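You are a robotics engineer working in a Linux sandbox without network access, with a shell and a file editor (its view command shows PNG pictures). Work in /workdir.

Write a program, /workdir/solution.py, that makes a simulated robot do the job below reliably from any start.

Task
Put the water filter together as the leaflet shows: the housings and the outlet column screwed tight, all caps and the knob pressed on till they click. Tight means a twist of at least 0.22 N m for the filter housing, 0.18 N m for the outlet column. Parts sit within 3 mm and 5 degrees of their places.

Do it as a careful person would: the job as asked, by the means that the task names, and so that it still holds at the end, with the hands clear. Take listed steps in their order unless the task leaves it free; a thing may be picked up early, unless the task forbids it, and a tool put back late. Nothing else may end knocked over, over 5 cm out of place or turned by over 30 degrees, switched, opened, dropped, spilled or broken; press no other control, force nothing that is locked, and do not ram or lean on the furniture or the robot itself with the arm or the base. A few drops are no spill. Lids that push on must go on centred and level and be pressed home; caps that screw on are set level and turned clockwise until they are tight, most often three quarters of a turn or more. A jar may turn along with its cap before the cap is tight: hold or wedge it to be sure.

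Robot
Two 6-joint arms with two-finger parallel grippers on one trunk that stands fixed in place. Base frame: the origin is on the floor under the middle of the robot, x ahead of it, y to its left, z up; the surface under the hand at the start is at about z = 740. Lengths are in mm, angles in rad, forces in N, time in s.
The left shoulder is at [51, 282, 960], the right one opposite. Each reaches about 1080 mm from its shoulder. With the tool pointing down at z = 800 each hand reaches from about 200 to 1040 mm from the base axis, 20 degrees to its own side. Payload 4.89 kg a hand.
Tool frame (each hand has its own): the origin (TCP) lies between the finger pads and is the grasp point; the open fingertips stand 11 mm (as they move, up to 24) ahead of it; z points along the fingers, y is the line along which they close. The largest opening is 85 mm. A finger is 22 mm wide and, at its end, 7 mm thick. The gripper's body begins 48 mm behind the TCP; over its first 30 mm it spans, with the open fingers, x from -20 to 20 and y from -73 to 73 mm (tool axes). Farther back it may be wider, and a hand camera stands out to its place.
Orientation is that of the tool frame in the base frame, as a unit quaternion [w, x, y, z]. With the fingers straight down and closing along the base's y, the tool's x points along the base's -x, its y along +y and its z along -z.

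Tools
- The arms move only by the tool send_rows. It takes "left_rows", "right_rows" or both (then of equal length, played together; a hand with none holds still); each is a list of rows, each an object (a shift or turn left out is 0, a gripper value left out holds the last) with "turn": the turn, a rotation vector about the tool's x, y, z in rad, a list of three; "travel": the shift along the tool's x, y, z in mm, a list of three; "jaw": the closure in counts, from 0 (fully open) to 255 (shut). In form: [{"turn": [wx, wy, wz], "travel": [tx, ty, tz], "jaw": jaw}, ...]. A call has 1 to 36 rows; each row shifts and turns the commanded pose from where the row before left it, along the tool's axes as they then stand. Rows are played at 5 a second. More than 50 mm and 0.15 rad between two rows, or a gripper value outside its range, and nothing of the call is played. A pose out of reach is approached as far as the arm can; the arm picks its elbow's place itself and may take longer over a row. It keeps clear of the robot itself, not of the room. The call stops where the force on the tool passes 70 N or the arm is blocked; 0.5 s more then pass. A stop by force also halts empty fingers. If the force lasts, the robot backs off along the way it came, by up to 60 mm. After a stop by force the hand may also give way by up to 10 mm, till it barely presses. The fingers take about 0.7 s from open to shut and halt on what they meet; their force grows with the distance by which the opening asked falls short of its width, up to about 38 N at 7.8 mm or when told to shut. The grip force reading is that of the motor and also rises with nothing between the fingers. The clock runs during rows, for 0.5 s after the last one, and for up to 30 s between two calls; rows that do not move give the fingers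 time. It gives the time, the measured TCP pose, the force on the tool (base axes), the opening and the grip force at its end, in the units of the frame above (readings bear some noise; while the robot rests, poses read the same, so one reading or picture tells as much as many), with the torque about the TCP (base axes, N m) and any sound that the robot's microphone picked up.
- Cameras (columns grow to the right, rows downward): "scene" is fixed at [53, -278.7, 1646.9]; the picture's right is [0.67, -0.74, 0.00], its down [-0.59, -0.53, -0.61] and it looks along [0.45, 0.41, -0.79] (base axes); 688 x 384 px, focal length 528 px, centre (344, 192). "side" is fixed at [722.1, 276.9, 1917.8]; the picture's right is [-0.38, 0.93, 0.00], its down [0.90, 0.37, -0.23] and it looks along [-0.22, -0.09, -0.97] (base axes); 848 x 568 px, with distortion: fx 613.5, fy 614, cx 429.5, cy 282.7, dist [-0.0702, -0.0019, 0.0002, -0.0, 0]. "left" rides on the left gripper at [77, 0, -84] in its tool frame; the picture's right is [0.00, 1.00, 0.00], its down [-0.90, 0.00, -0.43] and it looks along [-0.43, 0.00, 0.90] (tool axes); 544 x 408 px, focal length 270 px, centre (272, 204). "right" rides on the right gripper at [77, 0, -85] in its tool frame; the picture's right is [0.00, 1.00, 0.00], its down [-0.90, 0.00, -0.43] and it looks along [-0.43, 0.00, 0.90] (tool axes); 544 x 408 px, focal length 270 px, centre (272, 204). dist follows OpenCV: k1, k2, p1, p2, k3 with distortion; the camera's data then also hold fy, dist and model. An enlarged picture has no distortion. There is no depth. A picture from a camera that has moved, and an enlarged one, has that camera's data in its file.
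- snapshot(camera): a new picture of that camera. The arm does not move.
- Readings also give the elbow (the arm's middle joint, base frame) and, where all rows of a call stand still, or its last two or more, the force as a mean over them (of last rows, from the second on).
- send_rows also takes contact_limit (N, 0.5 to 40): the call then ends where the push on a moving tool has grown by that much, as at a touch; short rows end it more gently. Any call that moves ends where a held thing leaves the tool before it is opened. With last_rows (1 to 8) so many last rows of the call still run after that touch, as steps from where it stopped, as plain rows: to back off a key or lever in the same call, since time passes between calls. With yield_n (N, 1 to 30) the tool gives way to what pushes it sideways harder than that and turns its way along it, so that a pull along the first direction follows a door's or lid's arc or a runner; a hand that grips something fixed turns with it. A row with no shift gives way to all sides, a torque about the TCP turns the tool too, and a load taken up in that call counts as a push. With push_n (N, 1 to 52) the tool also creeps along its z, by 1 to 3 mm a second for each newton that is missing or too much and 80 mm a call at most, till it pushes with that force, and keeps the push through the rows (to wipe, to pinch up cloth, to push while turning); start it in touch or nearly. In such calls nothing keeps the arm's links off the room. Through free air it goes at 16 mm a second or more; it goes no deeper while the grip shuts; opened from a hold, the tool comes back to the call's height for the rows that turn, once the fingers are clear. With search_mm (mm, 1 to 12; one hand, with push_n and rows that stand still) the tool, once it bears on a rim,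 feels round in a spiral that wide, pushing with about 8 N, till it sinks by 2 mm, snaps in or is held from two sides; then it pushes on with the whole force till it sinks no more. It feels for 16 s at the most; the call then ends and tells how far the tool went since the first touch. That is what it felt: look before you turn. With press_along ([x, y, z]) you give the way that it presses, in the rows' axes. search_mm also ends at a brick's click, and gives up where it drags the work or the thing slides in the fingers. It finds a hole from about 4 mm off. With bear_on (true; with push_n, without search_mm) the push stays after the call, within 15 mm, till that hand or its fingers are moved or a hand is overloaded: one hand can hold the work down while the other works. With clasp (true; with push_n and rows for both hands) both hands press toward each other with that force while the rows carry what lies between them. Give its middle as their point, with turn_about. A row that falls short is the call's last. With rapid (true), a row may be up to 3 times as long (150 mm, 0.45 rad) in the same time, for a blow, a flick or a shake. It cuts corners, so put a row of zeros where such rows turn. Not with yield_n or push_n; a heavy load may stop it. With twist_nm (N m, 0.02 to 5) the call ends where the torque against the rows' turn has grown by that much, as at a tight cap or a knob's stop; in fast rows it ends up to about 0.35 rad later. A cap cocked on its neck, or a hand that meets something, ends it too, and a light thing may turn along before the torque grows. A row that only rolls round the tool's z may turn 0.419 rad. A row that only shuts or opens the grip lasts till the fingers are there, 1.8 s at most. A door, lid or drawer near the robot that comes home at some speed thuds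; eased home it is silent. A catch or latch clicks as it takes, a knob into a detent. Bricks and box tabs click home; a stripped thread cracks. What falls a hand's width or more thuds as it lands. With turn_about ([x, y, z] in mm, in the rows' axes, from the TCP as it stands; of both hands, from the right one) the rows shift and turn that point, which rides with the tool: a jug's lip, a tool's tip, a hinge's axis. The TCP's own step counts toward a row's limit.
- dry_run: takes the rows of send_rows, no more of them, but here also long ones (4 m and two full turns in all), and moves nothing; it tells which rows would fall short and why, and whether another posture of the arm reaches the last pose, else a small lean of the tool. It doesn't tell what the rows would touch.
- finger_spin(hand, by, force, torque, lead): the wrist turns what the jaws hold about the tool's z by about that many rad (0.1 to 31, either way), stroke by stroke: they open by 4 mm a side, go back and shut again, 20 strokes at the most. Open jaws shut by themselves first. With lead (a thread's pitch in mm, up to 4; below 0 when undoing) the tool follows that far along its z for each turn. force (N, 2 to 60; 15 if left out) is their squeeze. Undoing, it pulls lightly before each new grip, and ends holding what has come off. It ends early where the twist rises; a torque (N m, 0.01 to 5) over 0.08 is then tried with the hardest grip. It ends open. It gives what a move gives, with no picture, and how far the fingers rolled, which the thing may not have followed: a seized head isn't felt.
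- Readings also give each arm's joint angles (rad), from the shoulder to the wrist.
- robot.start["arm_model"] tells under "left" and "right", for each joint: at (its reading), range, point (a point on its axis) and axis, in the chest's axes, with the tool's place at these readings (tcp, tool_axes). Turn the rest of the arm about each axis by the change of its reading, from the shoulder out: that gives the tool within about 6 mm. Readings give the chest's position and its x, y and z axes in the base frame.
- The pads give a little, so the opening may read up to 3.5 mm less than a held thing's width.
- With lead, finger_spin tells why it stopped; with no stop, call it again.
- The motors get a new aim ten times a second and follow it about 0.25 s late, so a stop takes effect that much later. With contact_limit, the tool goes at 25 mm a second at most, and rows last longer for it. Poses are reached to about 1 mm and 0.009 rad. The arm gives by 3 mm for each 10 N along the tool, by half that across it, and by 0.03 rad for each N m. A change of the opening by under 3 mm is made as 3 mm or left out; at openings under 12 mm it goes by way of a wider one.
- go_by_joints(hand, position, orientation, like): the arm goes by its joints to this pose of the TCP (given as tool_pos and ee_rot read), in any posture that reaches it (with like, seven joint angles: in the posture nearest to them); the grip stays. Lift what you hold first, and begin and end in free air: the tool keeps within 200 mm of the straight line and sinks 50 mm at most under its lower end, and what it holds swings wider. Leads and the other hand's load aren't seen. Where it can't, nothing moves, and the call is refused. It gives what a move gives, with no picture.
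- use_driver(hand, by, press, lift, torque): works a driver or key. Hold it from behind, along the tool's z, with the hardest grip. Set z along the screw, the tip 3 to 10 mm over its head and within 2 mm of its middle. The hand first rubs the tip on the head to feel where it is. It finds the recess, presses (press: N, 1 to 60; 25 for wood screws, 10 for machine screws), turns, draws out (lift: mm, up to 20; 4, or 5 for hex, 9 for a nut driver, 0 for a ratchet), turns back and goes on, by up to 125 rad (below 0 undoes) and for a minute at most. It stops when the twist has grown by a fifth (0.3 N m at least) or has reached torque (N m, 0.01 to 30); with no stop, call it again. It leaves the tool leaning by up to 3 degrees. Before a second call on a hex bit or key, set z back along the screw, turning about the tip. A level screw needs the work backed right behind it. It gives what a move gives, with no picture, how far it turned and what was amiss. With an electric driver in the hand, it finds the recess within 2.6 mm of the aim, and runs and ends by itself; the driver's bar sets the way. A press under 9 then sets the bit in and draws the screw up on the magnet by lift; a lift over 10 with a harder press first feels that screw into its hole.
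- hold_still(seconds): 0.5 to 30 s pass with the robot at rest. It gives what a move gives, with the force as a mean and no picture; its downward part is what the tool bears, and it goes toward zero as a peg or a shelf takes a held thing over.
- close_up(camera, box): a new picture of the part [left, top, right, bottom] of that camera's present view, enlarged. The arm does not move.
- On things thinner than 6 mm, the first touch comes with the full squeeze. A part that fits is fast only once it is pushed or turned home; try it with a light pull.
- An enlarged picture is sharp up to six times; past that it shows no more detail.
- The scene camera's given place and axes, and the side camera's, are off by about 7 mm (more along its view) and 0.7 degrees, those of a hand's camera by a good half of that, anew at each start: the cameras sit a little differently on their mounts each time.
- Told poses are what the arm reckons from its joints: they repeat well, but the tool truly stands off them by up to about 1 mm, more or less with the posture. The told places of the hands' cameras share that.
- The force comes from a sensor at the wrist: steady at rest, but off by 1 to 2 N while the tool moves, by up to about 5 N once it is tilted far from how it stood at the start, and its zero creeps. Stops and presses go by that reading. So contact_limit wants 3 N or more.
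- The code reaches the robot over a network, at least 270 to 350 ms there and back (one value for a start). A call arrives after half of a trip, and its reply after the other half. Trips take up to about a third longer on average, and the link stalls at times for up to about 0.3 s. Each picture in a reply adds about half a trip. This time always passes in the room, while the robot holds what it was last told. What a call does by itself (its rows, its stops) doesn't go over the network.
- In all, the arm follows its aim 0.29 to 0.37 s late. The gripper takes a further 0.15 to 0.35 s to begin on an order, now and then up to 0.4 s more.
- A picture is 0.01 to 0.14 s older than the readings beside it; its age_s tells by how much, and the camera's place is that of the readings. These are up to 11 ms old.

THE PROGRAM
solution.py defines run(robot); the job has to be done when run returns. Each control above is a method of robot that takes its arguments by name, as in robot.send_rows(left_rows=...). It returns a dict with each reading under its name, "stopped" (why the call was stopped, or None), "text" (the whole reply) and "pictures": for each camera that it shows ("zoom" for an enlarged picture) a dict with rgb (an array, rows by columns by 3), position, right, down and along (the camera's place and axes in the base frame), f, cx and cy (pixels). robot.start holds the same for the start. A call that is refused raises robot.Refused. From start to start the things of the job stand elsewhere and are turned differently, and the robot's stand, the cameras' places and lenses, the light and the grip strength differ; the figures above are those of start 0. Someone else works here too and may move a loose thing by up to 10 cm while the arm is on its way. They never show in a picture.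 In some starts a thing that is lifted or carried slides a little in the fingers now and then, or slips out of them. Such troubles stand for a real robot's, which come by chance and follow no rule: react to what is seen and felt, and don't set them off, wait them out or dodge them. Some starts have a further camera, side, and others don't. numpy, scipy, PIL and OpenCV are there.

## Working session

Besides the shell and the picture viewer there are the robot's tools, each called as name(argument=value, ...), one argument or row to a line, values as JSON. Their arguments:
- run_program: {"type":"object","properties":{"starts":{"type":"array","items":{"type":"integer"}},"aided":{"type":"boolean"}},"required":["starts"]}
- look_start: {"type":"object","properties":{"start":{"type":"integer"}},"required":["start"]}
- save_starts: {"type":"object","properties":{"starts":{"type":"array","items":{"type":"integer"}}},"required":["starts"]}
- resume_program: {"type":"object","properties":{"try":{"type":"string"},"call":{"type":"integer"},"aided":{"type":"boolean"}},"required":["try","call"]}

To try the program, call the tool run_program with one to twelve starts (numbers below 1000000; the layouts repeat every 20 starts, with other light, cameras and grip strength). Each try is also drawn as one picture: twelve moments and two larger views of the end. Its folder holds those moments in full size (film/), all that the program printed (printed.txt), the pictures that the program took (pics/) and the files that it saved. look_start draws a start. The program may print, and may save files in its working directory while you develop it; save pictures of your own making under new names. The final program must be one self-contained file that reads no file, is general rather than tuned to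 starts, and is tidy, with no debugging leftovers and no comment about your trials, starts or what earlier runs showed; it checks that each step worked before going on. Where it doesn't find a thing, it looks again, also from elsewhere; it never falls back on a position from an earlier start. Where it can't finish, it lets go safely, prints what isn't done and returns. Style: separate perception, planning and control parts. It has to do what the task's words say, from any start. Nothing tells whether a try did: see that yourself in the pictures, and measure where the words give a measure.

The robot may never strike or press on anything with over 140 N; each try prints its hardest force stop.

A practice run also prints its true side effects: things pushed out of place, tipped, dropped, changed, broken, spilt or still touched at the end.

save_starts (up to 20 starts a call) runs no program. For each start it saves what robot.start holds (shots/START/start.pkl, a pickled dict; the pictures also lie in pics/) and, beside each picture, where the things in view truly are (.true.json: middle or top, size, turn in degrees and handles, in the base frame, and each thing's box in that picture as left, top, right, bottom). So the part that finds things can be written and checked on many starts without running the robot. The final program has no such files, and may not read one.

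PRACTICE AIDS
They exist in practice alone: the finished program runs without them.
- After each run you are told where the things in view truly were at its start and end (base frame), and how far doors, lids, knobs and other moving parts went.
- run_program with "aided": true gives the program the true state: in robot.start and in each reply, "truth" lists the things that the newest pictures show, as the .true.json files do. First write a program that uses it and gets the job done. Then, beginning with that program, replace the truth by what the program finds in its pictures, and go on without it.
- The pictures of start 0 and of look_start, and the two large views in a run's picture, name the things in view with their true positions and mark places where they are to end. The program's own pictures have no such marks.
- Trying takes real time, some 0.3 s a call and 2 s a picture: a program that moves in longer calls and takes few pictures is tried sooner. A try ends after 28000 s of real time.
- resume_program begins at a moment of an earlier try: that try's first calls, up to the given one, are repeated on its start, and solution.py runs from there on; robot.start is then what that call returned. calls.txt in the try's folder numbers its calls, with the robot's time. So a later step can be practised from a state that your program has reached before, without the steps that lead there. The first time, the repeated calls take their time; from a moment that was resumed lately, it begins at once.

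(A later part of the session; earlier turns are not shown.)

View /workdir/pics/m.png

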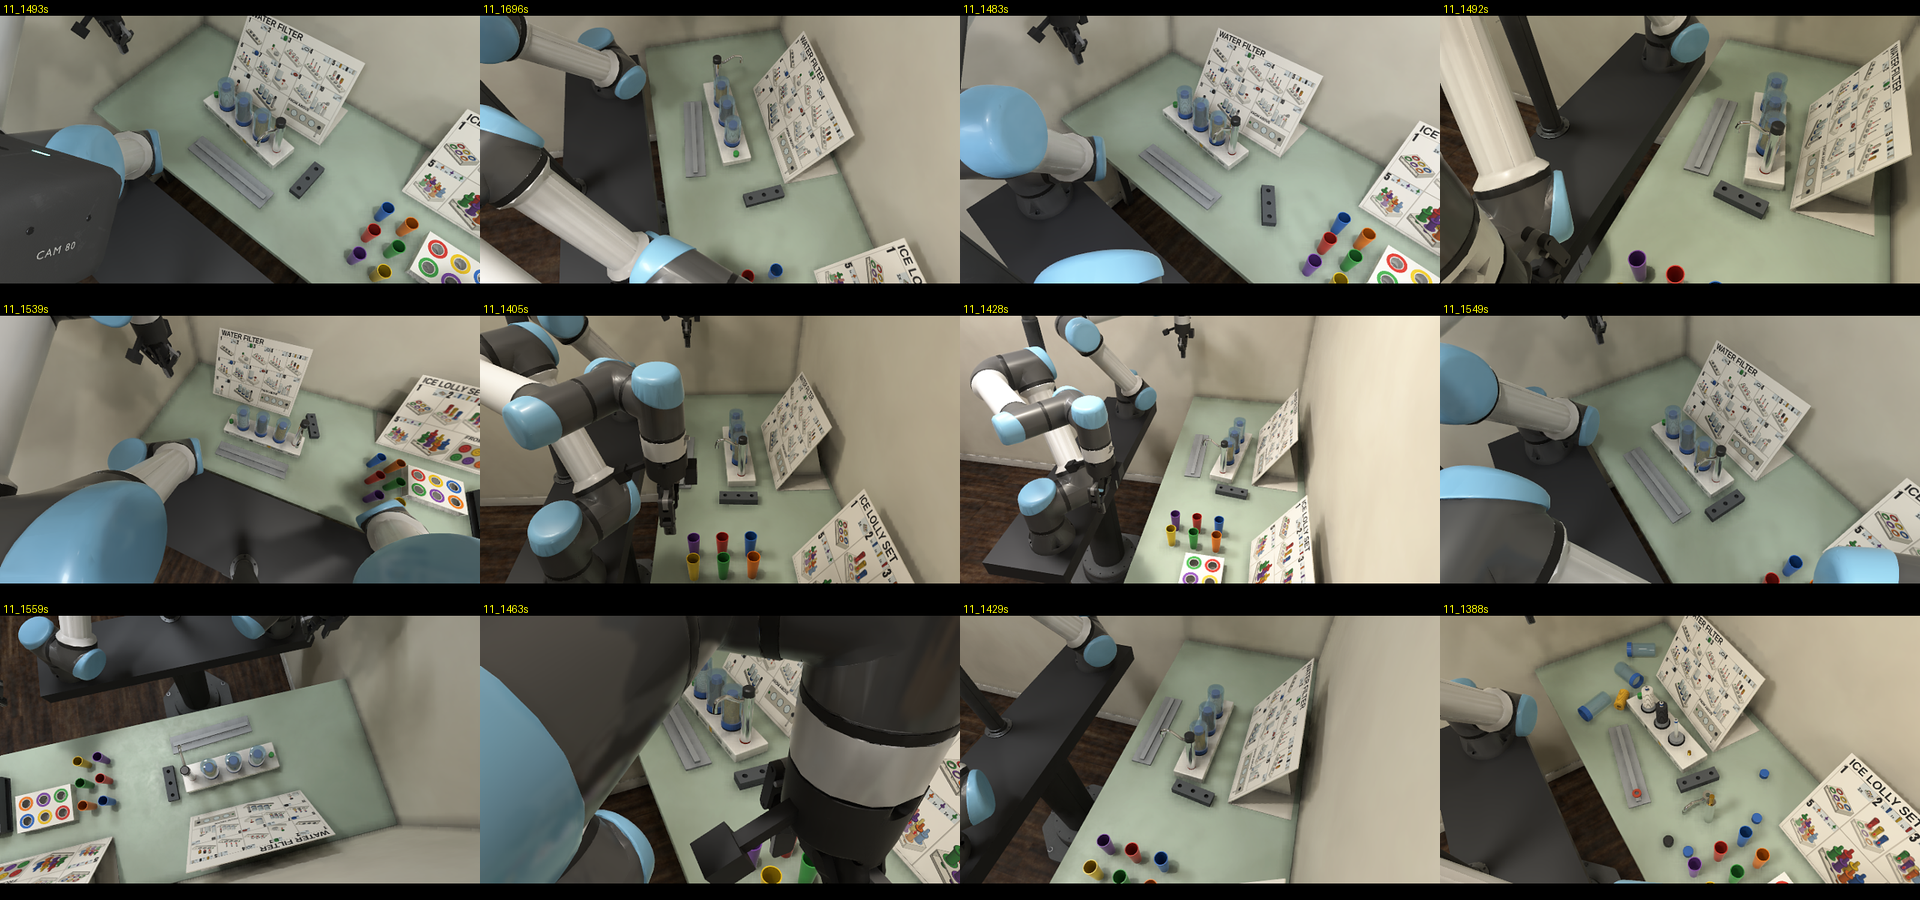

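View /workdir/runs/044_start121/film.png

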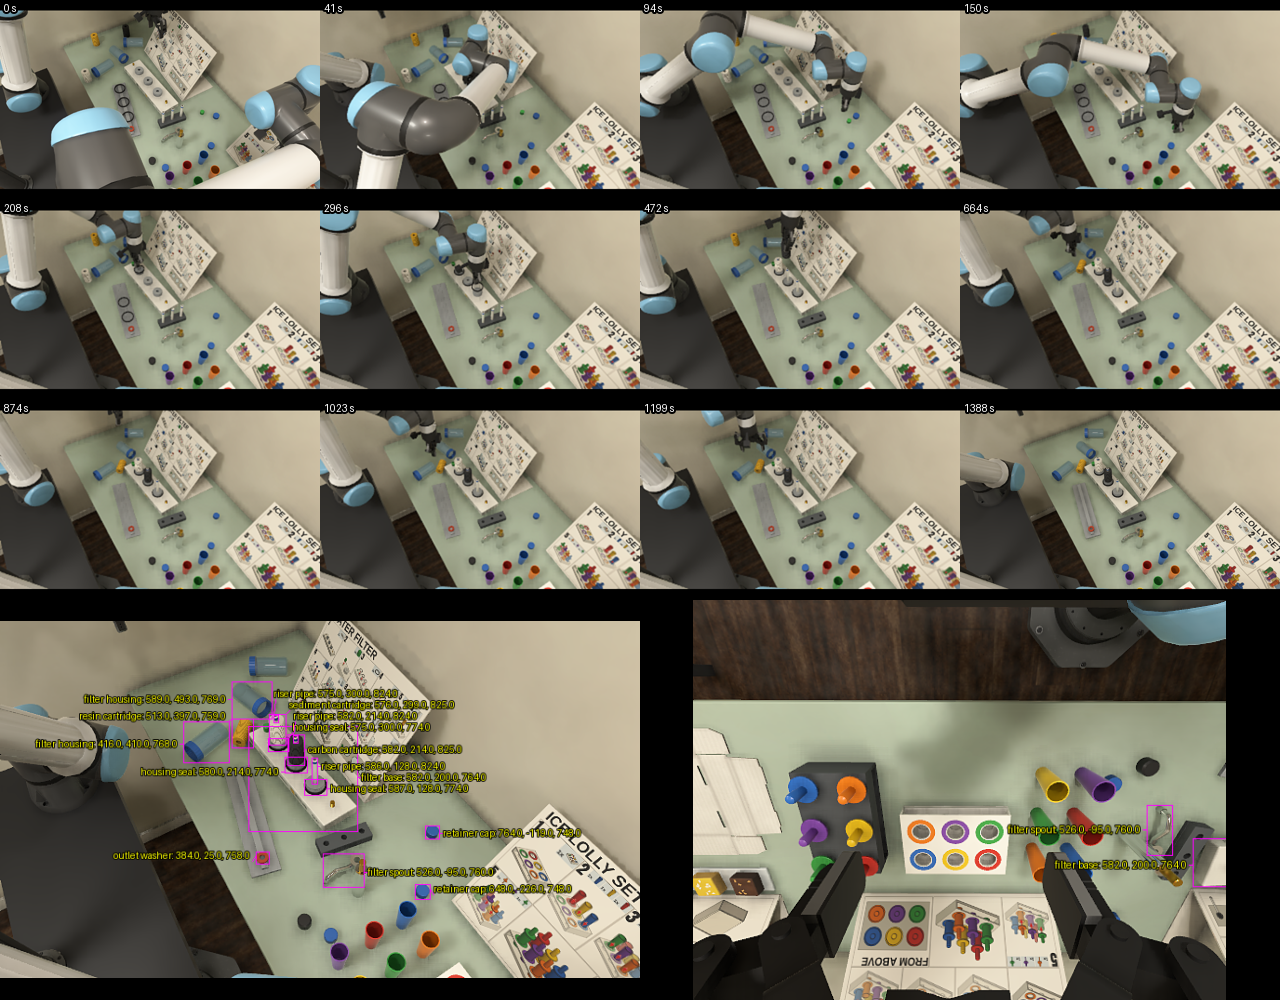

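```bash
cd /workdir && sed -n 195,330p runs/044_start121/calls.txt | cut -c1-150; sed -n 273,292p src/50_job.py
```

```text
195 374.4 s send_rows
196 376.0 s send_rows
197 377.6 s send_rows
198 379.5 s send_rows
199 379.9 s close_up
200 383.5 s send_rows
201 383.9 s close_up
202 386.2 s send_rows
203 389.2 s send_rows
204 391.0 s send_rows
205 392.6 s send_rows
206 394.5 s send_rows
207 394.9 s close_up
208 395.8 s close_up
209 397.3 s send_rows
210 400.1 s send_rows
211 401.2 s send_rows
212 404.0 s send_rows
213 405.6 s send_rows
214 407.2 s send_rows
215 409.1 s send_rows
216 409.5 s close_up
217 413.2 s send_rows
218 413.5 s close_up
219 415.0 s send_rows
220 418.0 s send_rows
221 419.8 s send_rows
222 421.4 s send_rows
223 424.6 s send_rows
224 424.9 s close_up
225 425.8 s close_up
226 427.5 s send_rows
227 431.9 s send_rows
228 433.1 s send_rows
229 434.2 s send_rows
230 435.4 s send_rows
231 436.6 s send_rows
232 437.8 s send_rows
233 445.1 s send_rows
234 446.6 s send_rows
235 448.2 s send_rows
236 450.2 s send_rows
237 450.5 s close_up
238 459.0 s send_rows
239 459.3 s close_up
240 460.8 s send_rows
241 463.8 s send_rows
242 466.2 s send_rows
243 467.9 s send_rows
244 471.7 s send_rows
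245 472.0 s close_up
246 473.0 s close_up
247 474.7 s send_rows
248 479.1 s send_rows
249 480.3 s send_rows
250 481.5 s send_rows
251 488.8 s send_rows
252 490.4 s send_rows
253 492.0 s send_rows
254 493.9 s send_rows
255 494.3 s close_up
256 502.0 s send_rows
257 502.3 s close_up
258 503.8 s send_rows
259 506.8 s send_rows
260 509.2 s send_rows
261 510.8 s send_rows
262 513.8 s send_rows
263 515.7 s send_rows
264 516.0 s snapshot
265 518.1 s send_rows
266 518.5 s snapshot
267 520.6 s send_rows
268 521.0 s snapshot
269 529.8 s send_rows
270 530.1 s close_up
271 534.3 s send_rows
272 534.6 s close_up
273 541.8 s send_rows
274 542.1 s close_up
275 551.0 s send_rows
276 551.4 s close_up
277 553.6 s send_rows
278 555.2 s send_rows
279 557.6 s send_rows
280 561.0 s send_rows
281 562.2 s send_rows
282 563.8 s send_rows
283 566.2 s send_rows
284 566.5 s snapshot
285 568.7 s send_rows
286 569.0 s snapshot
287 571.2 s send_rows
288 571.5 s snapshot
289 580.0 s send_rows
290 580.4 s close_up
291 584.5 s send_rows
292 584.9 s close_up
293 592.1 s send_rows
294 592.4 s close_up
295 601.3 s send_rows
296 601.6 s close_up
297 603.9 s send_rows
298 605.5 s send_rows
299 607.7 s send_rows
300 611.1 s send_rows
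301 612.3 s send_rows
302 613.9 s send_rows
303 616.3 s send_rows
304 616.6 s snapshot
305 618.9 s send_rows
306 619.2 s snapshot
307 621.4 s send_rows
308 621.7 s snapshot
309 630.5 s send_rows
310 630.8 s close_up
311 635.0 s send_rows
312 635.3 s close_up
313 642.5 s send_rows
314 642.8 s close_up
315 651.9 s send_rows
316 652.2 s close_up
317 654.4 s send_rows
318 656.0 s send_rows
319 658.2 s send_rows
320 661.6 s send_rows
321 662.8 s send_rows
322 664.4 s send_rows
323 666.8 s send_rows
324 667.1 s snapshot
325 669.3 s send_rows
326 669.6 s snapshot
327 671.8 s send_rows
328 672.1 s snapshot
329 680.1 s send_rows
330 680.5 s close_up
    def take(self, arm, transfer):
        """Picks the part up; tells False if it stands so far from where it was thought that a new plan is needed."""
        part, kind, rise = transfer.part, transfer.part.kind, approach_rise(transfer.part)
        self.travel(arm, transfer.pick.shifted(UP * rise), transfer.opening)
        self.sight(arm, part)
        tools = tools_for(kind, part.pose, transfer.hold)
        pick = min(tools, key=lambda tool: angle_between(tool, transfer.pick), default=None)
        if pick is None or flat_distance(pick.p, transfer.pick.p) > 6 or angle_between(pick, transfer.pick) > 0.3:
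            return False
        arm.move(pick.shifted(UP * rise))
        if arm.lower(rise, 10.0, 5.0) and arm.pose.p[2] > pick.p[2] + 2.5:
            self.strike_off(part)
            self.planner.shunned.append((arm.hand, pick))
            arm.rise(rise)
            raise Setback(f"the fingers met something on the way to the {kind.name}")
        deeper = (0.4 + 4 * part.pose.lean) * (kind is SEAL)
        if kind.is_ring and arm.lower(arm.pose.p[2] - pick.p[2] + 4.5, 5.0, 2.0):
            pick, deeper = Pose(at_height(pick.p, max(arm.pose.p[2] + SEAL.tips, pick.p[2] - 1.5)), pick.R), 0.0
        arm.settle(pick.shifted(-UP * deeper), 0.7 if kind.holder else 1.3, within_height=0.4 if kind.is_ring else 1.5)
        off = arm.pose.inverse() @ pick
```

```bash
cd /workdir && cat src/32_plan.py
```

```text
SURVEY_Z = 1100.0
GRIP_DEPTH = 14.0
RAISE, ROLL = 48.0, 17.0
SWING_OPENING = 46.0
MOST_TILT = 1.0
YAWS = np.arange(24) * math.pi / 12
SMALL_PITCHES = (0.0, 0.2, -0.2, 0.35, -0.35)
STEEP_PITCHES = (0.5, -0.5, 0.65, -0.65, 0.8, -0.8, 0.95, -0.95)
FOLDED_ELBOW = 2.66
AWKWARD_COST = 5.0


class NoWay(Exception):
    """The planner finds no way to do what is asked."""


def tool_rotation(yaw, pitch=0.0):
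    return turn(UP * yaw) @ turn((0.0, pitch, 0.0)) @ DOWN


@functools.cache
def hand_skin(opening):
    return skin(hand_model(opening))


def grip_width(kind, hold):
    """What the fingers close on: the part's width or, if they hold it by its ends, its height."""
    return kind.height if abs(hold.axis[1]) > 0.8 else kind.width


def is_on_rail(part):
    return part.kind.is_ring and abs(part.level - part.kind.rest) < 2


def loaded_skin(kind, hold):
    return np.r_[hand_skin(round(grip_width(kind, hold))), skin(placed(kind.model, hold))]


def hold_for(kind, pitch, spin, floors):
    """The pose of a part in the frame of a tool that leans by pitch from the part's downward axis.

    floors are (lean, gap): with the part leaning so, the fingertips stay that far over its lowest point.
    """
    slant = abs(math.sin(pitch))
    crossing = (1 - slant) * (kind.tips + GRIP_DEPTH) + slant * max(kind.tips, kind.height / 2)
    depth = min(GRIP_DEPTH, (crossing - kind.tips) / math.cos(pitch)) if abs(pitch) < 0.5 else GRIP_DEPTH
    if abs(pitch) > 2.0:
        crossing = kind.height - crossing
    for lean, gap in floors:
        tilt = min(abs(wrap(pitch + lean)), abs(wrap(pitch - lean)), MOST_TILT)
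        over_floor = np.interp(lean, (0, math.pi / 2, math.pi), (crossing, kind.radius, kind.height - crossing))
        depth = min(depth, (over_floor - gap - 11 * math.sin(tilt)) / math.cos(tilt))
    rotation = tool_rotation(spin, pitch)
    tcp = UP * crossing + rotation[:, 2] * (depth - tip_reach(kind.width)) + rotation[:, 1] * kind.aside
    return Pose(tcp, rotation).inverse()


def holds_by_ends(kind):
    """The poses of a lying part in the frame of a tool that comes from above and closes on its ends."""
    tcp = np.array([min(GRIP_DEPTH, kind.radius - 5) - tip_reach(kind.height), 0.0, kind.height / 2])
    return [Pose(tcp, np.array([[0.0, 0.0, 1.0], [side, 0.0, 0.0], [0.0, side, 0.0]])).inverse() for side in (1, -1)]


def tools_for(kind, pose, hold):
    """The tool poses, fingers closing about level and not tilted too far, that hold a part so at that pose."""
    if kind is SPOUT:
        rotations = [pose.R]
    elif abs(pose.axis[2]) > 0.75:
        sense = math.copysign(1.0, pose.axis[2])
        end_up = np.eye(3) if sense > 0 else DOWN
        rotations = [turn_onto(UP, sense * pose.axis) @ turn(UP * yaw) @ end_up for yaw in YAWS]
    else:
        rotations = [turn(UP * (yaw_of(pose.axis) + flip)) @ turn((0.0, sign * pose.lean, 0.0)) @ turn(UP * roll)
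                     for flip, sign in ((0, 1), (math.pi, -1)) for roll in (0.0, 0.15, -0.15, 0.28, -0.28)]
    tools = [Pose(pose.p, rotation) @ hold.inverse() for rotation in rotations]
    return [tool for tool in tools if -tool.axis[2] >= math.cos(MOST_TILT)]


def along_tool(hold):
    """Whether a held part's axis lies so close to the tool's that the wrist can turn it."""
    return hold.axis[2] < -math.cos(0.04) and flat_distance(hold.p - hold.axis * hold.p[2] / hold.axis[2], (0, 0)) < 3.0


def fingertip_height(tool, kind):
    """How far over the table the lowest point of the fingers is, while they hold such a part."""
    return tool.to_world(hand_skin(round(kind.width)))[:, 2].min() - TABLE_Z


def fingertips_at(point, pitch):
    """The tool poses, leaning by pitch, at which the lowest edge of the shut fingertips is at the point."""
    edge = Pose(np.array([11.0 * np.sign(pitch), 0, -tip_reach(0.0)]))
    return [Pose(point, tool_rotation(yaw, pitch)) @ edge for yaw in YAWS]


def close_view(part):
    """The middle and the size of a picture that shows a part closely."""
    if part.kind is SPOUT:
        return part.pose.to_world((40.0, 0.0, 20.0)), 150.0
    return part.middle, 1.1 * math.hypot(2 * part.kind.radius, part.kind.height) + 30


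def sweep(start, end, extra_turn=0.0, step=45.0, bulge=np.zeros(3)):
    """Poses after start up to end, a row apart; extra_turn about the vertical takes the long way round."""
    swing = wrap(yaw_of(end.R[:, 1]) - yaw_of(start.R[:, 1])) + extra_turn
    rest = turn_of(start.R.T @ turn(-UP * swing) @ end.R)
    length = np.linalg.norm(end.p - start.p) + math.pi * np.linalg.norm(bulge)
    count = math.ceil(max(length / step, (abs(swing) + np.linalg.norm(rest)) / 0.14, 1e-3))
    return [Pose(start.p + share * (end.p - start.p) + math.sin(math.pi * share) * bulge,
                 turn(UP * share * swing) @ start.R @ turn(share * rest)) for share in np.arange(1, count + 1) / count]


def approach_rise(part):
    """How far over its grasp the open hand waits, so that the fingertips clear the part's top."""
    return max(RAISE, abs(part.pose.axis[2]) * (part.kind.height - part.kind.tips) + 20)


def descent(start, end):
    """Poses straight down to end, closer together at the heights where things stand."""
    between = Pose(at_height(end.p, np.clip(TABLE_Z + TALLEST_THING + 50, end.p[2], start.p[2])), end.R)
    return sweep(start, between) + sweep(between, end, step=16.0)


def hover_rise(step, hold, stack_top):
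    """How far over its seat a held part waits, so that the camera sees past it to the guide."""
    camera_height = (hold.inverse() @ CAMERA).p[2]
    needed = step.kind.radius + min(step.guide.radius, 8.0) + 2
    sight = 30.0 if step.kind is SEAL else min(camera_height * needed / (CAMERA.p[0] - needed), 85.0)
    return max(step.entry + sight, stack_top + 22) - step.seat


@dataclass
class Transfer:
    """Taking a part with one hand to its seat or, if staged, to a free spot from where it gets there."""
    hand: str
    part: Part
    hold: Pose
    pick: Pose
    opening: float
    cost: float
    place: Pose = None
    staged: bool = False


@dataclass
class Nudge:
    """Rolling a lying part out of a tight place under the shut fingertips; they reach over its top by overlap."""
    hand: str
    part: Part
    start: Pose
    way: np.ndarray
    overlap: float
    cost: float = AWKWARD_COST


class Planner:
    """Plans for one arm at a time, with the other at its rest. shunned holds what has proved to be blocked."""

    def __init__(self, scene, kinematics):
        self.scene, self.kinematics, self.shunned, self.shunned_spots = scene, kinematics, [], []
        self.rest = {"left": Pose(np.array([330.0, min(520.0, scene.left_wall - 230), SURVEY_Z]), DOWN),
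                     "right": Pose(np.array([330.0, -480.0, SURVEY_Z]), DOWN)}
        self.other_arm = {hand: kinematics[other].solids(self.rest[other], 30.0)
                          for hand, other in (HANDS, HANDS[::-1])}

    def clearance(self, hand, poses, body, without=None):
        """For each tool pose the room round the body's points and the arm (below 0 out of reach), and the joints."""
        positions, rotations = np.array([pose.p for pose in poses]), np.array([pose.R for pose in poses])
        joints, easy, links = self.kinematics[hand].solve(positions, rotations)
        room = np.full(len(poses), -50.0)
        if easy.any():
            points = positions[easy, None] + np.einsum("nij,mj->nmi", rotations[easy], body)
            starts, ends = links[easy, :, :1], links[easy, :, 1:]
            spheres, radii = starts + np.linspace(0, 1, 7)[:, None] * (ends - starts), LINK_RADII[:, None]
            things, ground = self.scene.obstacles(without), self.scene.ground()
            stand, other_arm = self.scene.ROBOT_STAND, self.other_arm[hand]
            over_ground = distance_to(ground, points, 25.0).min(1)
            room[easy] = np.min([
                distance_to(things + stand + other_arm, points, 25.0).min(1),
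                np.where(over_ground > 0.2, distance_to(ground, points + UP * 6, 25.0).min(1), -1),
                (distance_to(things + ground + stand[:1], spheres[:, :5], 100.0) - radii[:5]).min((1, 2)) - 6,
                (distance_to(other_arm, spheres, 120.0) - radii).min((1, 2)) - 24,
                distance_to_line(points[:, ::4], starts[:, -1], ends[:, -1]).min(1) - LINK_RADII[-1] - 20], axis=0)
        return room, joints

    def costs(self, hand, tools, rises, opening, without=None):
        """How awkward it is to come straight down to each tool pose; infinite where it cannot be done."""
        poses = [tool.shifted(UP * rise) for tool in tools for rise in rises]
        room, joints = self.clearance(hand, poses, hand_skin(round(opening)), without)
        room, roll = room.reshape(len(tools), -1).min(1), joints[::len(rises), 5]
        fold = np.maximum(joints[::len(rises), 2] - FOLDED_ELBOW, 0)
        slant = np.abs([tool.R[2, 1] for tool in tools])
        blocked = [sum(whose == hand and flat_distance(pose.p, tool.p) < 30 and angle_between(pose, tool) < 0.4
                       for whose, pose in self.shunned) for tool in tools]
        cost = 0.2 * (10 - np.minimum(room, 10)) + 0.12 * roll ** 2 + 12 * fold + 4 * slant + 5 * np.array(blocked)
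        return np.where(room >= 2.0, cost, np.inf)

    def best_pick(self, hand, part, hold):
        """Cost, tool pose and opening of the best way to take a part with this hold."""
        tools, best = tools_for(part.kind, part.pose, hold), (np.inf, None, None)
        for spare, penalty in ((14.0 if part.kind.aside else 20.0, 0.0), (9.0, 0.7)):
            if tools and best[0] > penalty + 0.5:
                opening = grip_width(part.kind, hold) + spare
                costs = penalty + self.costs(hand, tools, (0, 15, 30, approach_rise(part)), opening, part)
                if part.kind is WASHER and is_on_rail(part):
                    costs += self.skew_to_rail(tools)
                best = min(best, (costs.min(), tools[costs.argmin()], opening), key=lambda option: option[0])
        return best

    def skew_to_rail(self, tools):
        """For each tool pose a cost for closing askew to the rail, where the fingers' corners would catch on it."""
        return sum(np.minimum([6 * abs(tool.R[:, 1] @ rail.at.R[:, 0]) for tool in tools], 2.5)
                   for rail in self.scene.rail)

    def stack_top(self, step):
        return max(piece.at.p[2] + piece.span[1] for piece in self.scene.assembly(step.x))

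    def best_mount(self, hand, step, hold, without):
        """Cost and tool pose of the best way to bring a part with this hold to its seat."""
        seat = seat_pose(self.scene.base, step, step.seat)
        tools, top = tools_for(step.kind, seat, hold), hover_rise(step, hold, self.stack_top(step))
        hides_guide = step.kind is SPOUT and abs(yaw_of(hold.R[:, 0])) < 0.35
        if hides_guide or not tools:
            return np.inf, None
        lowest = step.entry + 4 - fingertip_height(tools[0], step.kind) if step.kind.is_ring else 0.0
        rises = np.linspace(lowest, top, 2 + int((top - lowest) / 25))
        costs = self.costs(hand, tools, rises, step.kind.width + 11, without)
        free = np.flatnonzero(np.isfinite(costs))
        costs[free] += self.blindness([tools[i].shifted(UP * top) for i in free], step, without)
        return costs.min(), tools[costs.argmin()]

    def blindness(self, tools, step, without=None):
        """For each tool pose a cost for what stands in the way of the camera's sight of the step's guide."""
        guide = seat_pose(self.scene.base, step, step.entry).p
        others = [piece for piece in self.scene.things(without) if flat_distance(piece.at.p, guide) > 1]
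        gaps = [distance_to(others, np.linspace(guide, (tool @ CAMERA).p, 30)).min() for tool in tools]
        return 0.25 * (10 - np.clip(gaps, -10, 10))

    def hover(self, hand, step, pose, hold, tool, opening):
        """A pose near the tool's at which the open hand waits over its grasp of the step's part, and sees it."""
        tools, rise = tools_for(step.kind, pose, hold), approach_rise(Part(step.kind, pose))
        costs = np.minimum(self.costs(hand, tools, (rise,) if step.kind.is_ring else (0, rise), opening), 100.0)
        hovers = [option.shifted(UP * rise) for option in tools]
        costs += self.blindness(hovers, step) + 4 * np.array([angle_between(option, tool) for option in tools])
        return hovers[costs.argmin()]

    @staticmethod
    def holds(part, pitches, put_lean=None):
        floors = [(part.pose.lean, -5.0 if is_on_rail(part) else 1.0)]
        floors += [(put_lean, -1.0)] if put_lean is not None and not part.kind.is_ring else []
        spins = [side + swing for side in (0, math.pi) for swing in (0, -0.5, 0.5)] if part.kind is SPOUT else [0.0]
        return [(pitch, hold_for(part.kind, pitch, spin, floors)) for pitch in pitches for spin in spins]

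    def direct(self, step, part, hand_costs):
        """The best transfer that takes a roughly upright part straight to its seat, or None."""
        best = None
        pitches = (0.0,) if step.fixing == "screw" else SMALL_PITCHES
        for hand, (pitch, hold) in itertools.product(HANDS, self.holds(part, pitches) if part.pose.lean < 0.6 else ()):
            cost = hand_costs[hand] + (15 if part.kind.is_ring else 6) * abs(pitch)
            if best is None or cost + 0.5 < best.cost:
                pick_cost, pick, opening = self.best_pick(hand, part, hold)
                mount_cost, place = self.best_mount(hand, step, hold, part) if pick else (np.inf, None)
                if cost + pick_cost + mount_cost < (best.cost if best else np.inf):
                    best = Transfer(hand, part, hold, pick, opening, cost + pick_cost + mount_cost, place)
        return best

    def hold_tiers(self, part, lean):
        """Lists of (penalty, hold) with which a part can be put down at that lean, the usual ones first."""
        kind, halfway = part.kind, (part.pose.lean + lean) / 2

        def pitched(offsets):
            return [(3 * abs(offset), hold) for offset in offsets for sign in ((1, -1) if halfway > 0.2 else (1,))
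                    for _, hold in self.holds(part, (sign * (halfway + offset),), lean)]

        if abs(part.pose.lean - lean) > 0.4:
            yield pitched((0.0, 0.17, -0.17))
            yield pitched((0.35, -0.35))
            return
        yield pitched(SMALL_PITCHES)
        shifts = [(side * 6.0, 0.0, 0.0) for side in (-1, 1)]
        yield [(1 + penalty, hold.shifted(shift)) for penalty, hold in pitched(SMALL_PITCHES[:3]) for shift in shifts]
        if lean and kind.height > 50:
            yield [(1 + penalty, hold.shifted(hold.axis * share * kind.height))
                   for penalty, hold in pitched(SMALL_PITCHES[:3]) for share in (0.22, 0.44)]
        if lean and kind.height < 75:
            yield [(1.0, hold.shifted(shift)) for hold in holds_by_ends(kind) for shift in [np.zeros(3)] + shifts]
        yield pitched(STEEP_PITCHES)

    def picks(self, part, hand_costs, lean):
        """The ways to take a part so that it can be put down upright (lean 0) or on its side, the best first."""
        picks = []
        for tier in self.hold_tiers(part, lean):
            for hand, (penalty, hold) in itertools.product(HANDS, tier):
                cost, pick, opening = self.best_pick(hand, part, hold)
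                if pick:
                    picks.append(Transfer(hand, part, hold, pick, opening, cost + hand_costs[hand] + penalty))
            if any(pick.cost < 2.0 for pick in picks):
                break
        return sorted(picks, key=lambda pick: pick.cost)

    def free_spots(self, kind, near, without):
        """Bare places on the table, the roomy ones close to the given points first."""
        spots = GRID[::14, ::14][within(self.scene.table, 55 + kind.radius)[::14, ::14]]
        solids = self.scene.things(without) + self.scene.ground()[1:]
        solids += [rod(at_height(spot, TABLE_Z), at_height(spot, TABLE_Z + 60), 70.0) for spot in self.shunned_spots]
        room = np.min([distance_to(solids, spots + UP * height, 120.0) for height in (8, 60)], axis=0) - kind.radius
        detour = sum(np.linalg.norm((spots - point)[:, :2], axis=1) for point in near)
        detour += 5 * np.maximum(70 - room, 0) + 2 * np.maximum(spots[:, 1] - self.scene.left_wall + 260, 0)
        return [spots[i] for i in np.argsort(detour) if room[i] > 22]

    def best_put(self, hand, kind, pose, hold, without):
        """Cost and tool pose of the best way to put a held part down at that pose."""
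        tools = tools_for(kind, pose, hold)
        if not tools:
            return np.inf, None
        lowest = max(3.0, 2 - fingertip_height(tools[0], kind)) if kind.is_ring else 3.0
        costs = self.costs(hand, tools, (lowest, 25, RAISE + 20), grip_width(kind, hold) + 16, without)
        return costs.min(), tools[costs.argmin()]

    def staged(self, step, part, hand_costs, lean, spots):
        """The best transfer that puts a part on one of the spots, so that it gets on from there; or None."""
        kind, best = part.kind, None
        picks = self.picks(part, hand_costs, lean)[:6]
        yaws = (0.0, math.pi, math.pi / 2, -math.pi / 2) if lean or kind is SPOUT else (0.0,)
        for rank, (spot, yaw) in enumerate(itertools.product(spots[:8] + spots[8:120:4], yaws)):
            if not picks or best and best.cost < picks[0].cost + 1.0 + 0.25 * rank / len(yaws):
                break
            there = Part(kind, resting(kind, spot, lean, yaw))
            if distance_to(self.scene.things(part) + self.scene.ground()[1:], skin(there.pieces)).min() < 20:
                continue
            for pick in picks:
                put_cost, place = self.best_put(pick.hand, kind, there.pose, pick.hold, part)
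                if put_cost < 3.0:
                    with self.scene.supposing([part], [there]), contextlib.suppress(NoWay):
                        onward = self.picks(there, hand_costs, 0.0) if lean else [self.direct(step, there, hand_costs)]
                        cost = pick.cost + put_cost + (onward[0].cost / 2 if any(onward) else np.inf)
                        if cost < (best.cost if best else np.inf):
                            start, end = (pose.shifted(UP * RAISE) for pose in (pick.pick, place))
                            self.route(pick.hand, self.rest[pick.hand], start, hand_skin(round(pick.opening)), there)
                            self.route(pick.hand, start, end, loaded_skin(kind, pick.hold), there)
                            best = replace(pick, cost=cost, place=place, staged=True)
                    break
        return best

    def restaged(self, step, part, hand_costs, shun=()):
        """A transfer that stands a part up, or else lays it down, on a free spot away from the points; or None."""
        spots = self.free_spots(part.kind, (part.middle, seat_pose(self.scene.base, step, 0.0).p), part)
        spots = [spot for spot in spots if all(flat_distance(spot, point) > 170 for point in shun)]
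        for lean in [0.0] * (part.pose.lean < 2.2) + [math.pi / 2] * (part.pose.lean > 0.7 and not part.kind.is_ring):
            turns_it = abs(part.pose.lean - lean) > 0.4
            fresh = [spot for spot in spots if turns_it or flat_distance(spot, part.middle) > 60]
            if option := self.staged(step, part, hand_costs, lean, fresh):
                return option
        return None

    def onward(self, step, hand_costs):
        """A transfer or nudge that brings a part for this step to its seat, or nearer to it; or None."""
        goal = seat_pose(self.scene.base, step, 0.0).p
        parts = sorted(self.scene.loose_for(step), key=lambda part: flat_distance(part.middle, goal))
        options = [option for part in parts if (option := self.direct(step, part, hand_costs))]
        if options:
            return min(options, key=lambda option: option.cost)
        roundabout = itertools.chain((self.restaged(step, part, hand_costs) for part in parts), map(self.nudge, parts))
        return next(filter(None, roundabout), None)

    def clearing(self, step, hand_costs, most_cost):
        """A transfer that puts aside a part that is in the way of a move of at most that cost, or None."""
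        points = [seat_pose(self.scene.base, step, 0.0).p] + [part.middle for part in self.scene.loose_for(step)]

        def gap(part):
            return min(flat_distance(part.middle, point) for point in points) - part.middle[2] + TABLE_Z

        near = sorted((part for part in self.scene.loose if part.kind is not step.kind and gap(part) < 110), key=gap)
        for count in range(1, len(near) + 1):
            with self.scene.supposing(near[:count], []):
                move = self.onward(step, hand_costs)
            for part in near[:count][::-1] if move and move.cost <= most_cost else ():
                its_step = [other for other in leaflet_steps() if other.kind is part.kind][-1]
                option = self.restaged(its_step, part, hand_costs, points)
                if option and option.cost <= most_cost:
                    return option
        return None

    def nudge(self, part):
        """A way to roll a lying part to where there is more room round it, or None."""
        solids, body = self.scene.things(part) + self.scene.ground()[1:], skin(part.pieces)
        body = body[body[:, 2] > part.middle[2] - 1]
        ways = [side * heading(yaw_of(part.pose.axis) + math.pi / 2) for side in (-1, 1)]
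        way = max(ways, key=lambda way: distance_to(solids, body + way * ROLL).mean())
        if abs(part.pose.axis[2]) > 0.3 or not self.scene.is_on_table(part.middle + way * 80):
            return None
        top = part.middle + UP * (part.kind.radius + tip_reach(0.0))
        for overlap, hand in itertools.product((20.0, 14.0, 9.0, 6.0, 3.5), HANDS):
            tools = [Pose(top + way * (FINGER_WIDTH / 2 - overlap), tool_rotation(yaw_of(way) + flip))
                     for flip in (0.0, math.pi)]
            costs = sum(self.costs(hand, [tool.shifted(way * along) for tool in tools], (0, 20, RAISE), 0.0, part)
                        for along in (0.0, 14.0 + overlap))
            if np.isfinite(costs.min()):
                return Nudge(hand, part, tools[costs.argmin()], way, overlap)
        return None

    def next_move(self, step, busy_hand):
        """The transfer or nudge that takes this step on, or None. Room is made rather than an awkward move."""
        hand_costs = {hand: 0.0 if hand == busy_hand else 0.4 for hand in HANDS}
        move = self.onward(step, hand_costs)
        if move and move.cost <= AWKWARD_COST:
            return move
        return self.clearing(step, hand_costs, move.cost - 2.0 if move else np.inf) or move

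    def setting_down(self, hand, kind, hold, near):
        """A tool pose that stands a held part, or else lays it or stands it on its top, on a free spot."""
        spots = self.free_spots(kind, (near,), None)
        spots = spots[:40] + spots[40::8]
        for lean, yaw in [(0.0, 0.0)] + [(math.pi / 2, yaw) for yaw in YAWS[:12:3]] + [(math.pi, 0.0)]:
            options = [self.best_put(hand, kind, resting(kind, spot, lean, yaw), hold, None) for spot in spots]
            costs = [cost + 0.04 * rank for rank, (cost, _) in enumerate(options)]
            if np.isfinite(costs).any():
                return options[np.argmin(costs)][1]
        raise NoWay(f"no free spot for the {kind.name}")

    def touch(self, hand, step, tool, side):
        """A pose near the tool's at which the shut fingertips lie on the seated part.

        That is at its middle or, if the guide stands out there, next to the guide toward side.
        """
        top = seat_pose(self.scene.base, step, step.seat + step.kind.height).p
        if step.is_pierced:
            aside = step.guide.radius + 1.2 + FINGER_WIDTH / 2
            options = [[Pose(top + aside * heading(yaw) + UP * tip_reach(0.0), tool_rotation(yaw + flip))
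                        for flip in (0.0, math.pi)] for yaw in side + np.array([0.0, 0.4, -0.4, 0.8, -0.8, 1.6, -1.6])]
        else:
            options = [fingertips_at(top, pitch) for pitch in SMALL_PITCHES]
        for tools in options:
            costs = self.costs(hand, tools, (18, 30, RAISE), 0.0)
            costs += 0.2 * np.array([angle_between(option, tool) for option in tools])
            if np.isfinite(costs.min()):
                return tools[costs.argmin()]
        raise NoWay(f"no room to press on the {step.kind.name}")

    def swing(self, hand, seat, askew):
        """The tool poses that swing the seated spout's arm from that far askew to its bearing; or None."""
        angles = np.linspace(askew, 0, 2 + int(abs(askew) / 0.12))
        bearings = [seat @ Pose(np.zeros(3), turn(UP * angle)) for angle in angles]
        for pitch in SMALL_PITCHES:
            arcs = [[bearing @ Pose(SPOUT_CREST, tool_rotation(flip, pitch)) @ Pose(UP * (8 - tip_reach(SPOUT_ARM)))
                     for bearing in bearings] for flip in (0.0, math.pi)]
            costs = [self.costs(hand, arc, (0, RAISE), SWING_OPENING).sum() for arc in arcs]
            if np.isfinite(min(costs)):
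                return arcs[np.argmin(costs)]
        return None

    def viewpoint(self, hand, point):
        """A tool pose from which the camera has a wide view of the table round the point, or None."""
        for back, z in ((0, 1030), (0, 1080), (70, 1030), (70, 1080), (150, 1030), (220, 1030)):
            position = (max(point[0] - back, 290), min(point[1], self.scene.left_wall - 210), z)
            pose = Pose(np.array(position, float), tool_rotation(0.0, 0.12 if back < 100 else 0.0))
            if self.clearance(hand, [pose], hand_skin(85))[0][0] > 15:
                return pose
        return None

    def standpoints(self, hand, point):
        """Up to three tool poses from which the camera sees the point from near by and from different sides."""
        options = []
        for yaw in YAWS[::2]:
            poses = [Pose(at_height(point, z) - back * heading(yaw), tool_rotation(yaw))
                     for z in point[2] + np.array([170, 220, 280]) for back in (50, 0, 110)]
            room, joints = self.clearance(hand, poses, hand_skin(85))
            eyes = [(pose @ CAMERA).p for pose in poses]
            options += [(pose, eye) for pose, eye, free, fold in zip(poses, eyes, room, joints[:, 2])
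                        if free > 15 and fold < FOLDED_ELBOW
                        and distance_to(self.scene.things(), np.linspace(eye, point, 30)[:-2]).min() > 0][:1]

        def spread(group):
            return min((math.dist(a[1], b[1]) for a, b in itertools.combinations(group, 2)), default=0)

        return [pose for pose, _ in max(itertools.combinations(options, min(len(options), 3)), key=spread)]

    def route(self, hand, start, goal, body, without=None):
        """The legs of a clear path: up as little as will do, across, and down."""
        middle, lowest, best = (start.p + goal.p) / 2, min(start.p[2], goal.p[2]), (-1.0, None)
        inward = min(self.scene.left_wall - 330 - middle[1], 0.0)
        bulges = np.array([(0, 0, 0), (430 - middle[0], inward, 0), (600 - middle[0], inward, 0)])
        for height, bulge in itertools.product(np.arange(lowest, max(lowest + 1, 1170), 25.0), bulges):
            above = [Pose(at_height(pose.p, max(height, pose.p[2])), pose.R) for pose in (start, goal)]
            for extra_turn in (0.0, 2 * math.pi, -2 * math.pi):
                across = sweep(*above, extra_turn, bulge=bulge)
                legs = [sweep(start, above[0]), across, descent(above[1], goal)]
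                poses = [start] + [pose for leg in legs for pose in leg]
                joints, easy, _ = self.kinematics[hand].solve(np.array([pose.p for pose in poses]),
                                                              np.array([pose.R for pose in poses]))
                if easy[2:].all() and np.abs(np.diff(joints, axis=0)).max() < 1.0:
                    dense = [pose for a, b in zip([above[0]] + across, across) for pose in sweep(a, b, step=20.0)]
                    room = self.clearance(hand, dense, body, without)[0].min()
                    up, down = (self.clearance(hand, [end] + sweep(end, top, step=20.0), body, without)[0]
                                for end, top in zip((start, goal), above))
                    if up.min() >= min(up[0] - 1.0, 1.0) and down.min() >= 1.0 and room > best[0] + 2:
                        best = room, legs
                    break
            if best[0] >= 18.0:
                break
        if best[1] is None:
            raise NoWay("no clear path")
        return best[1]
```

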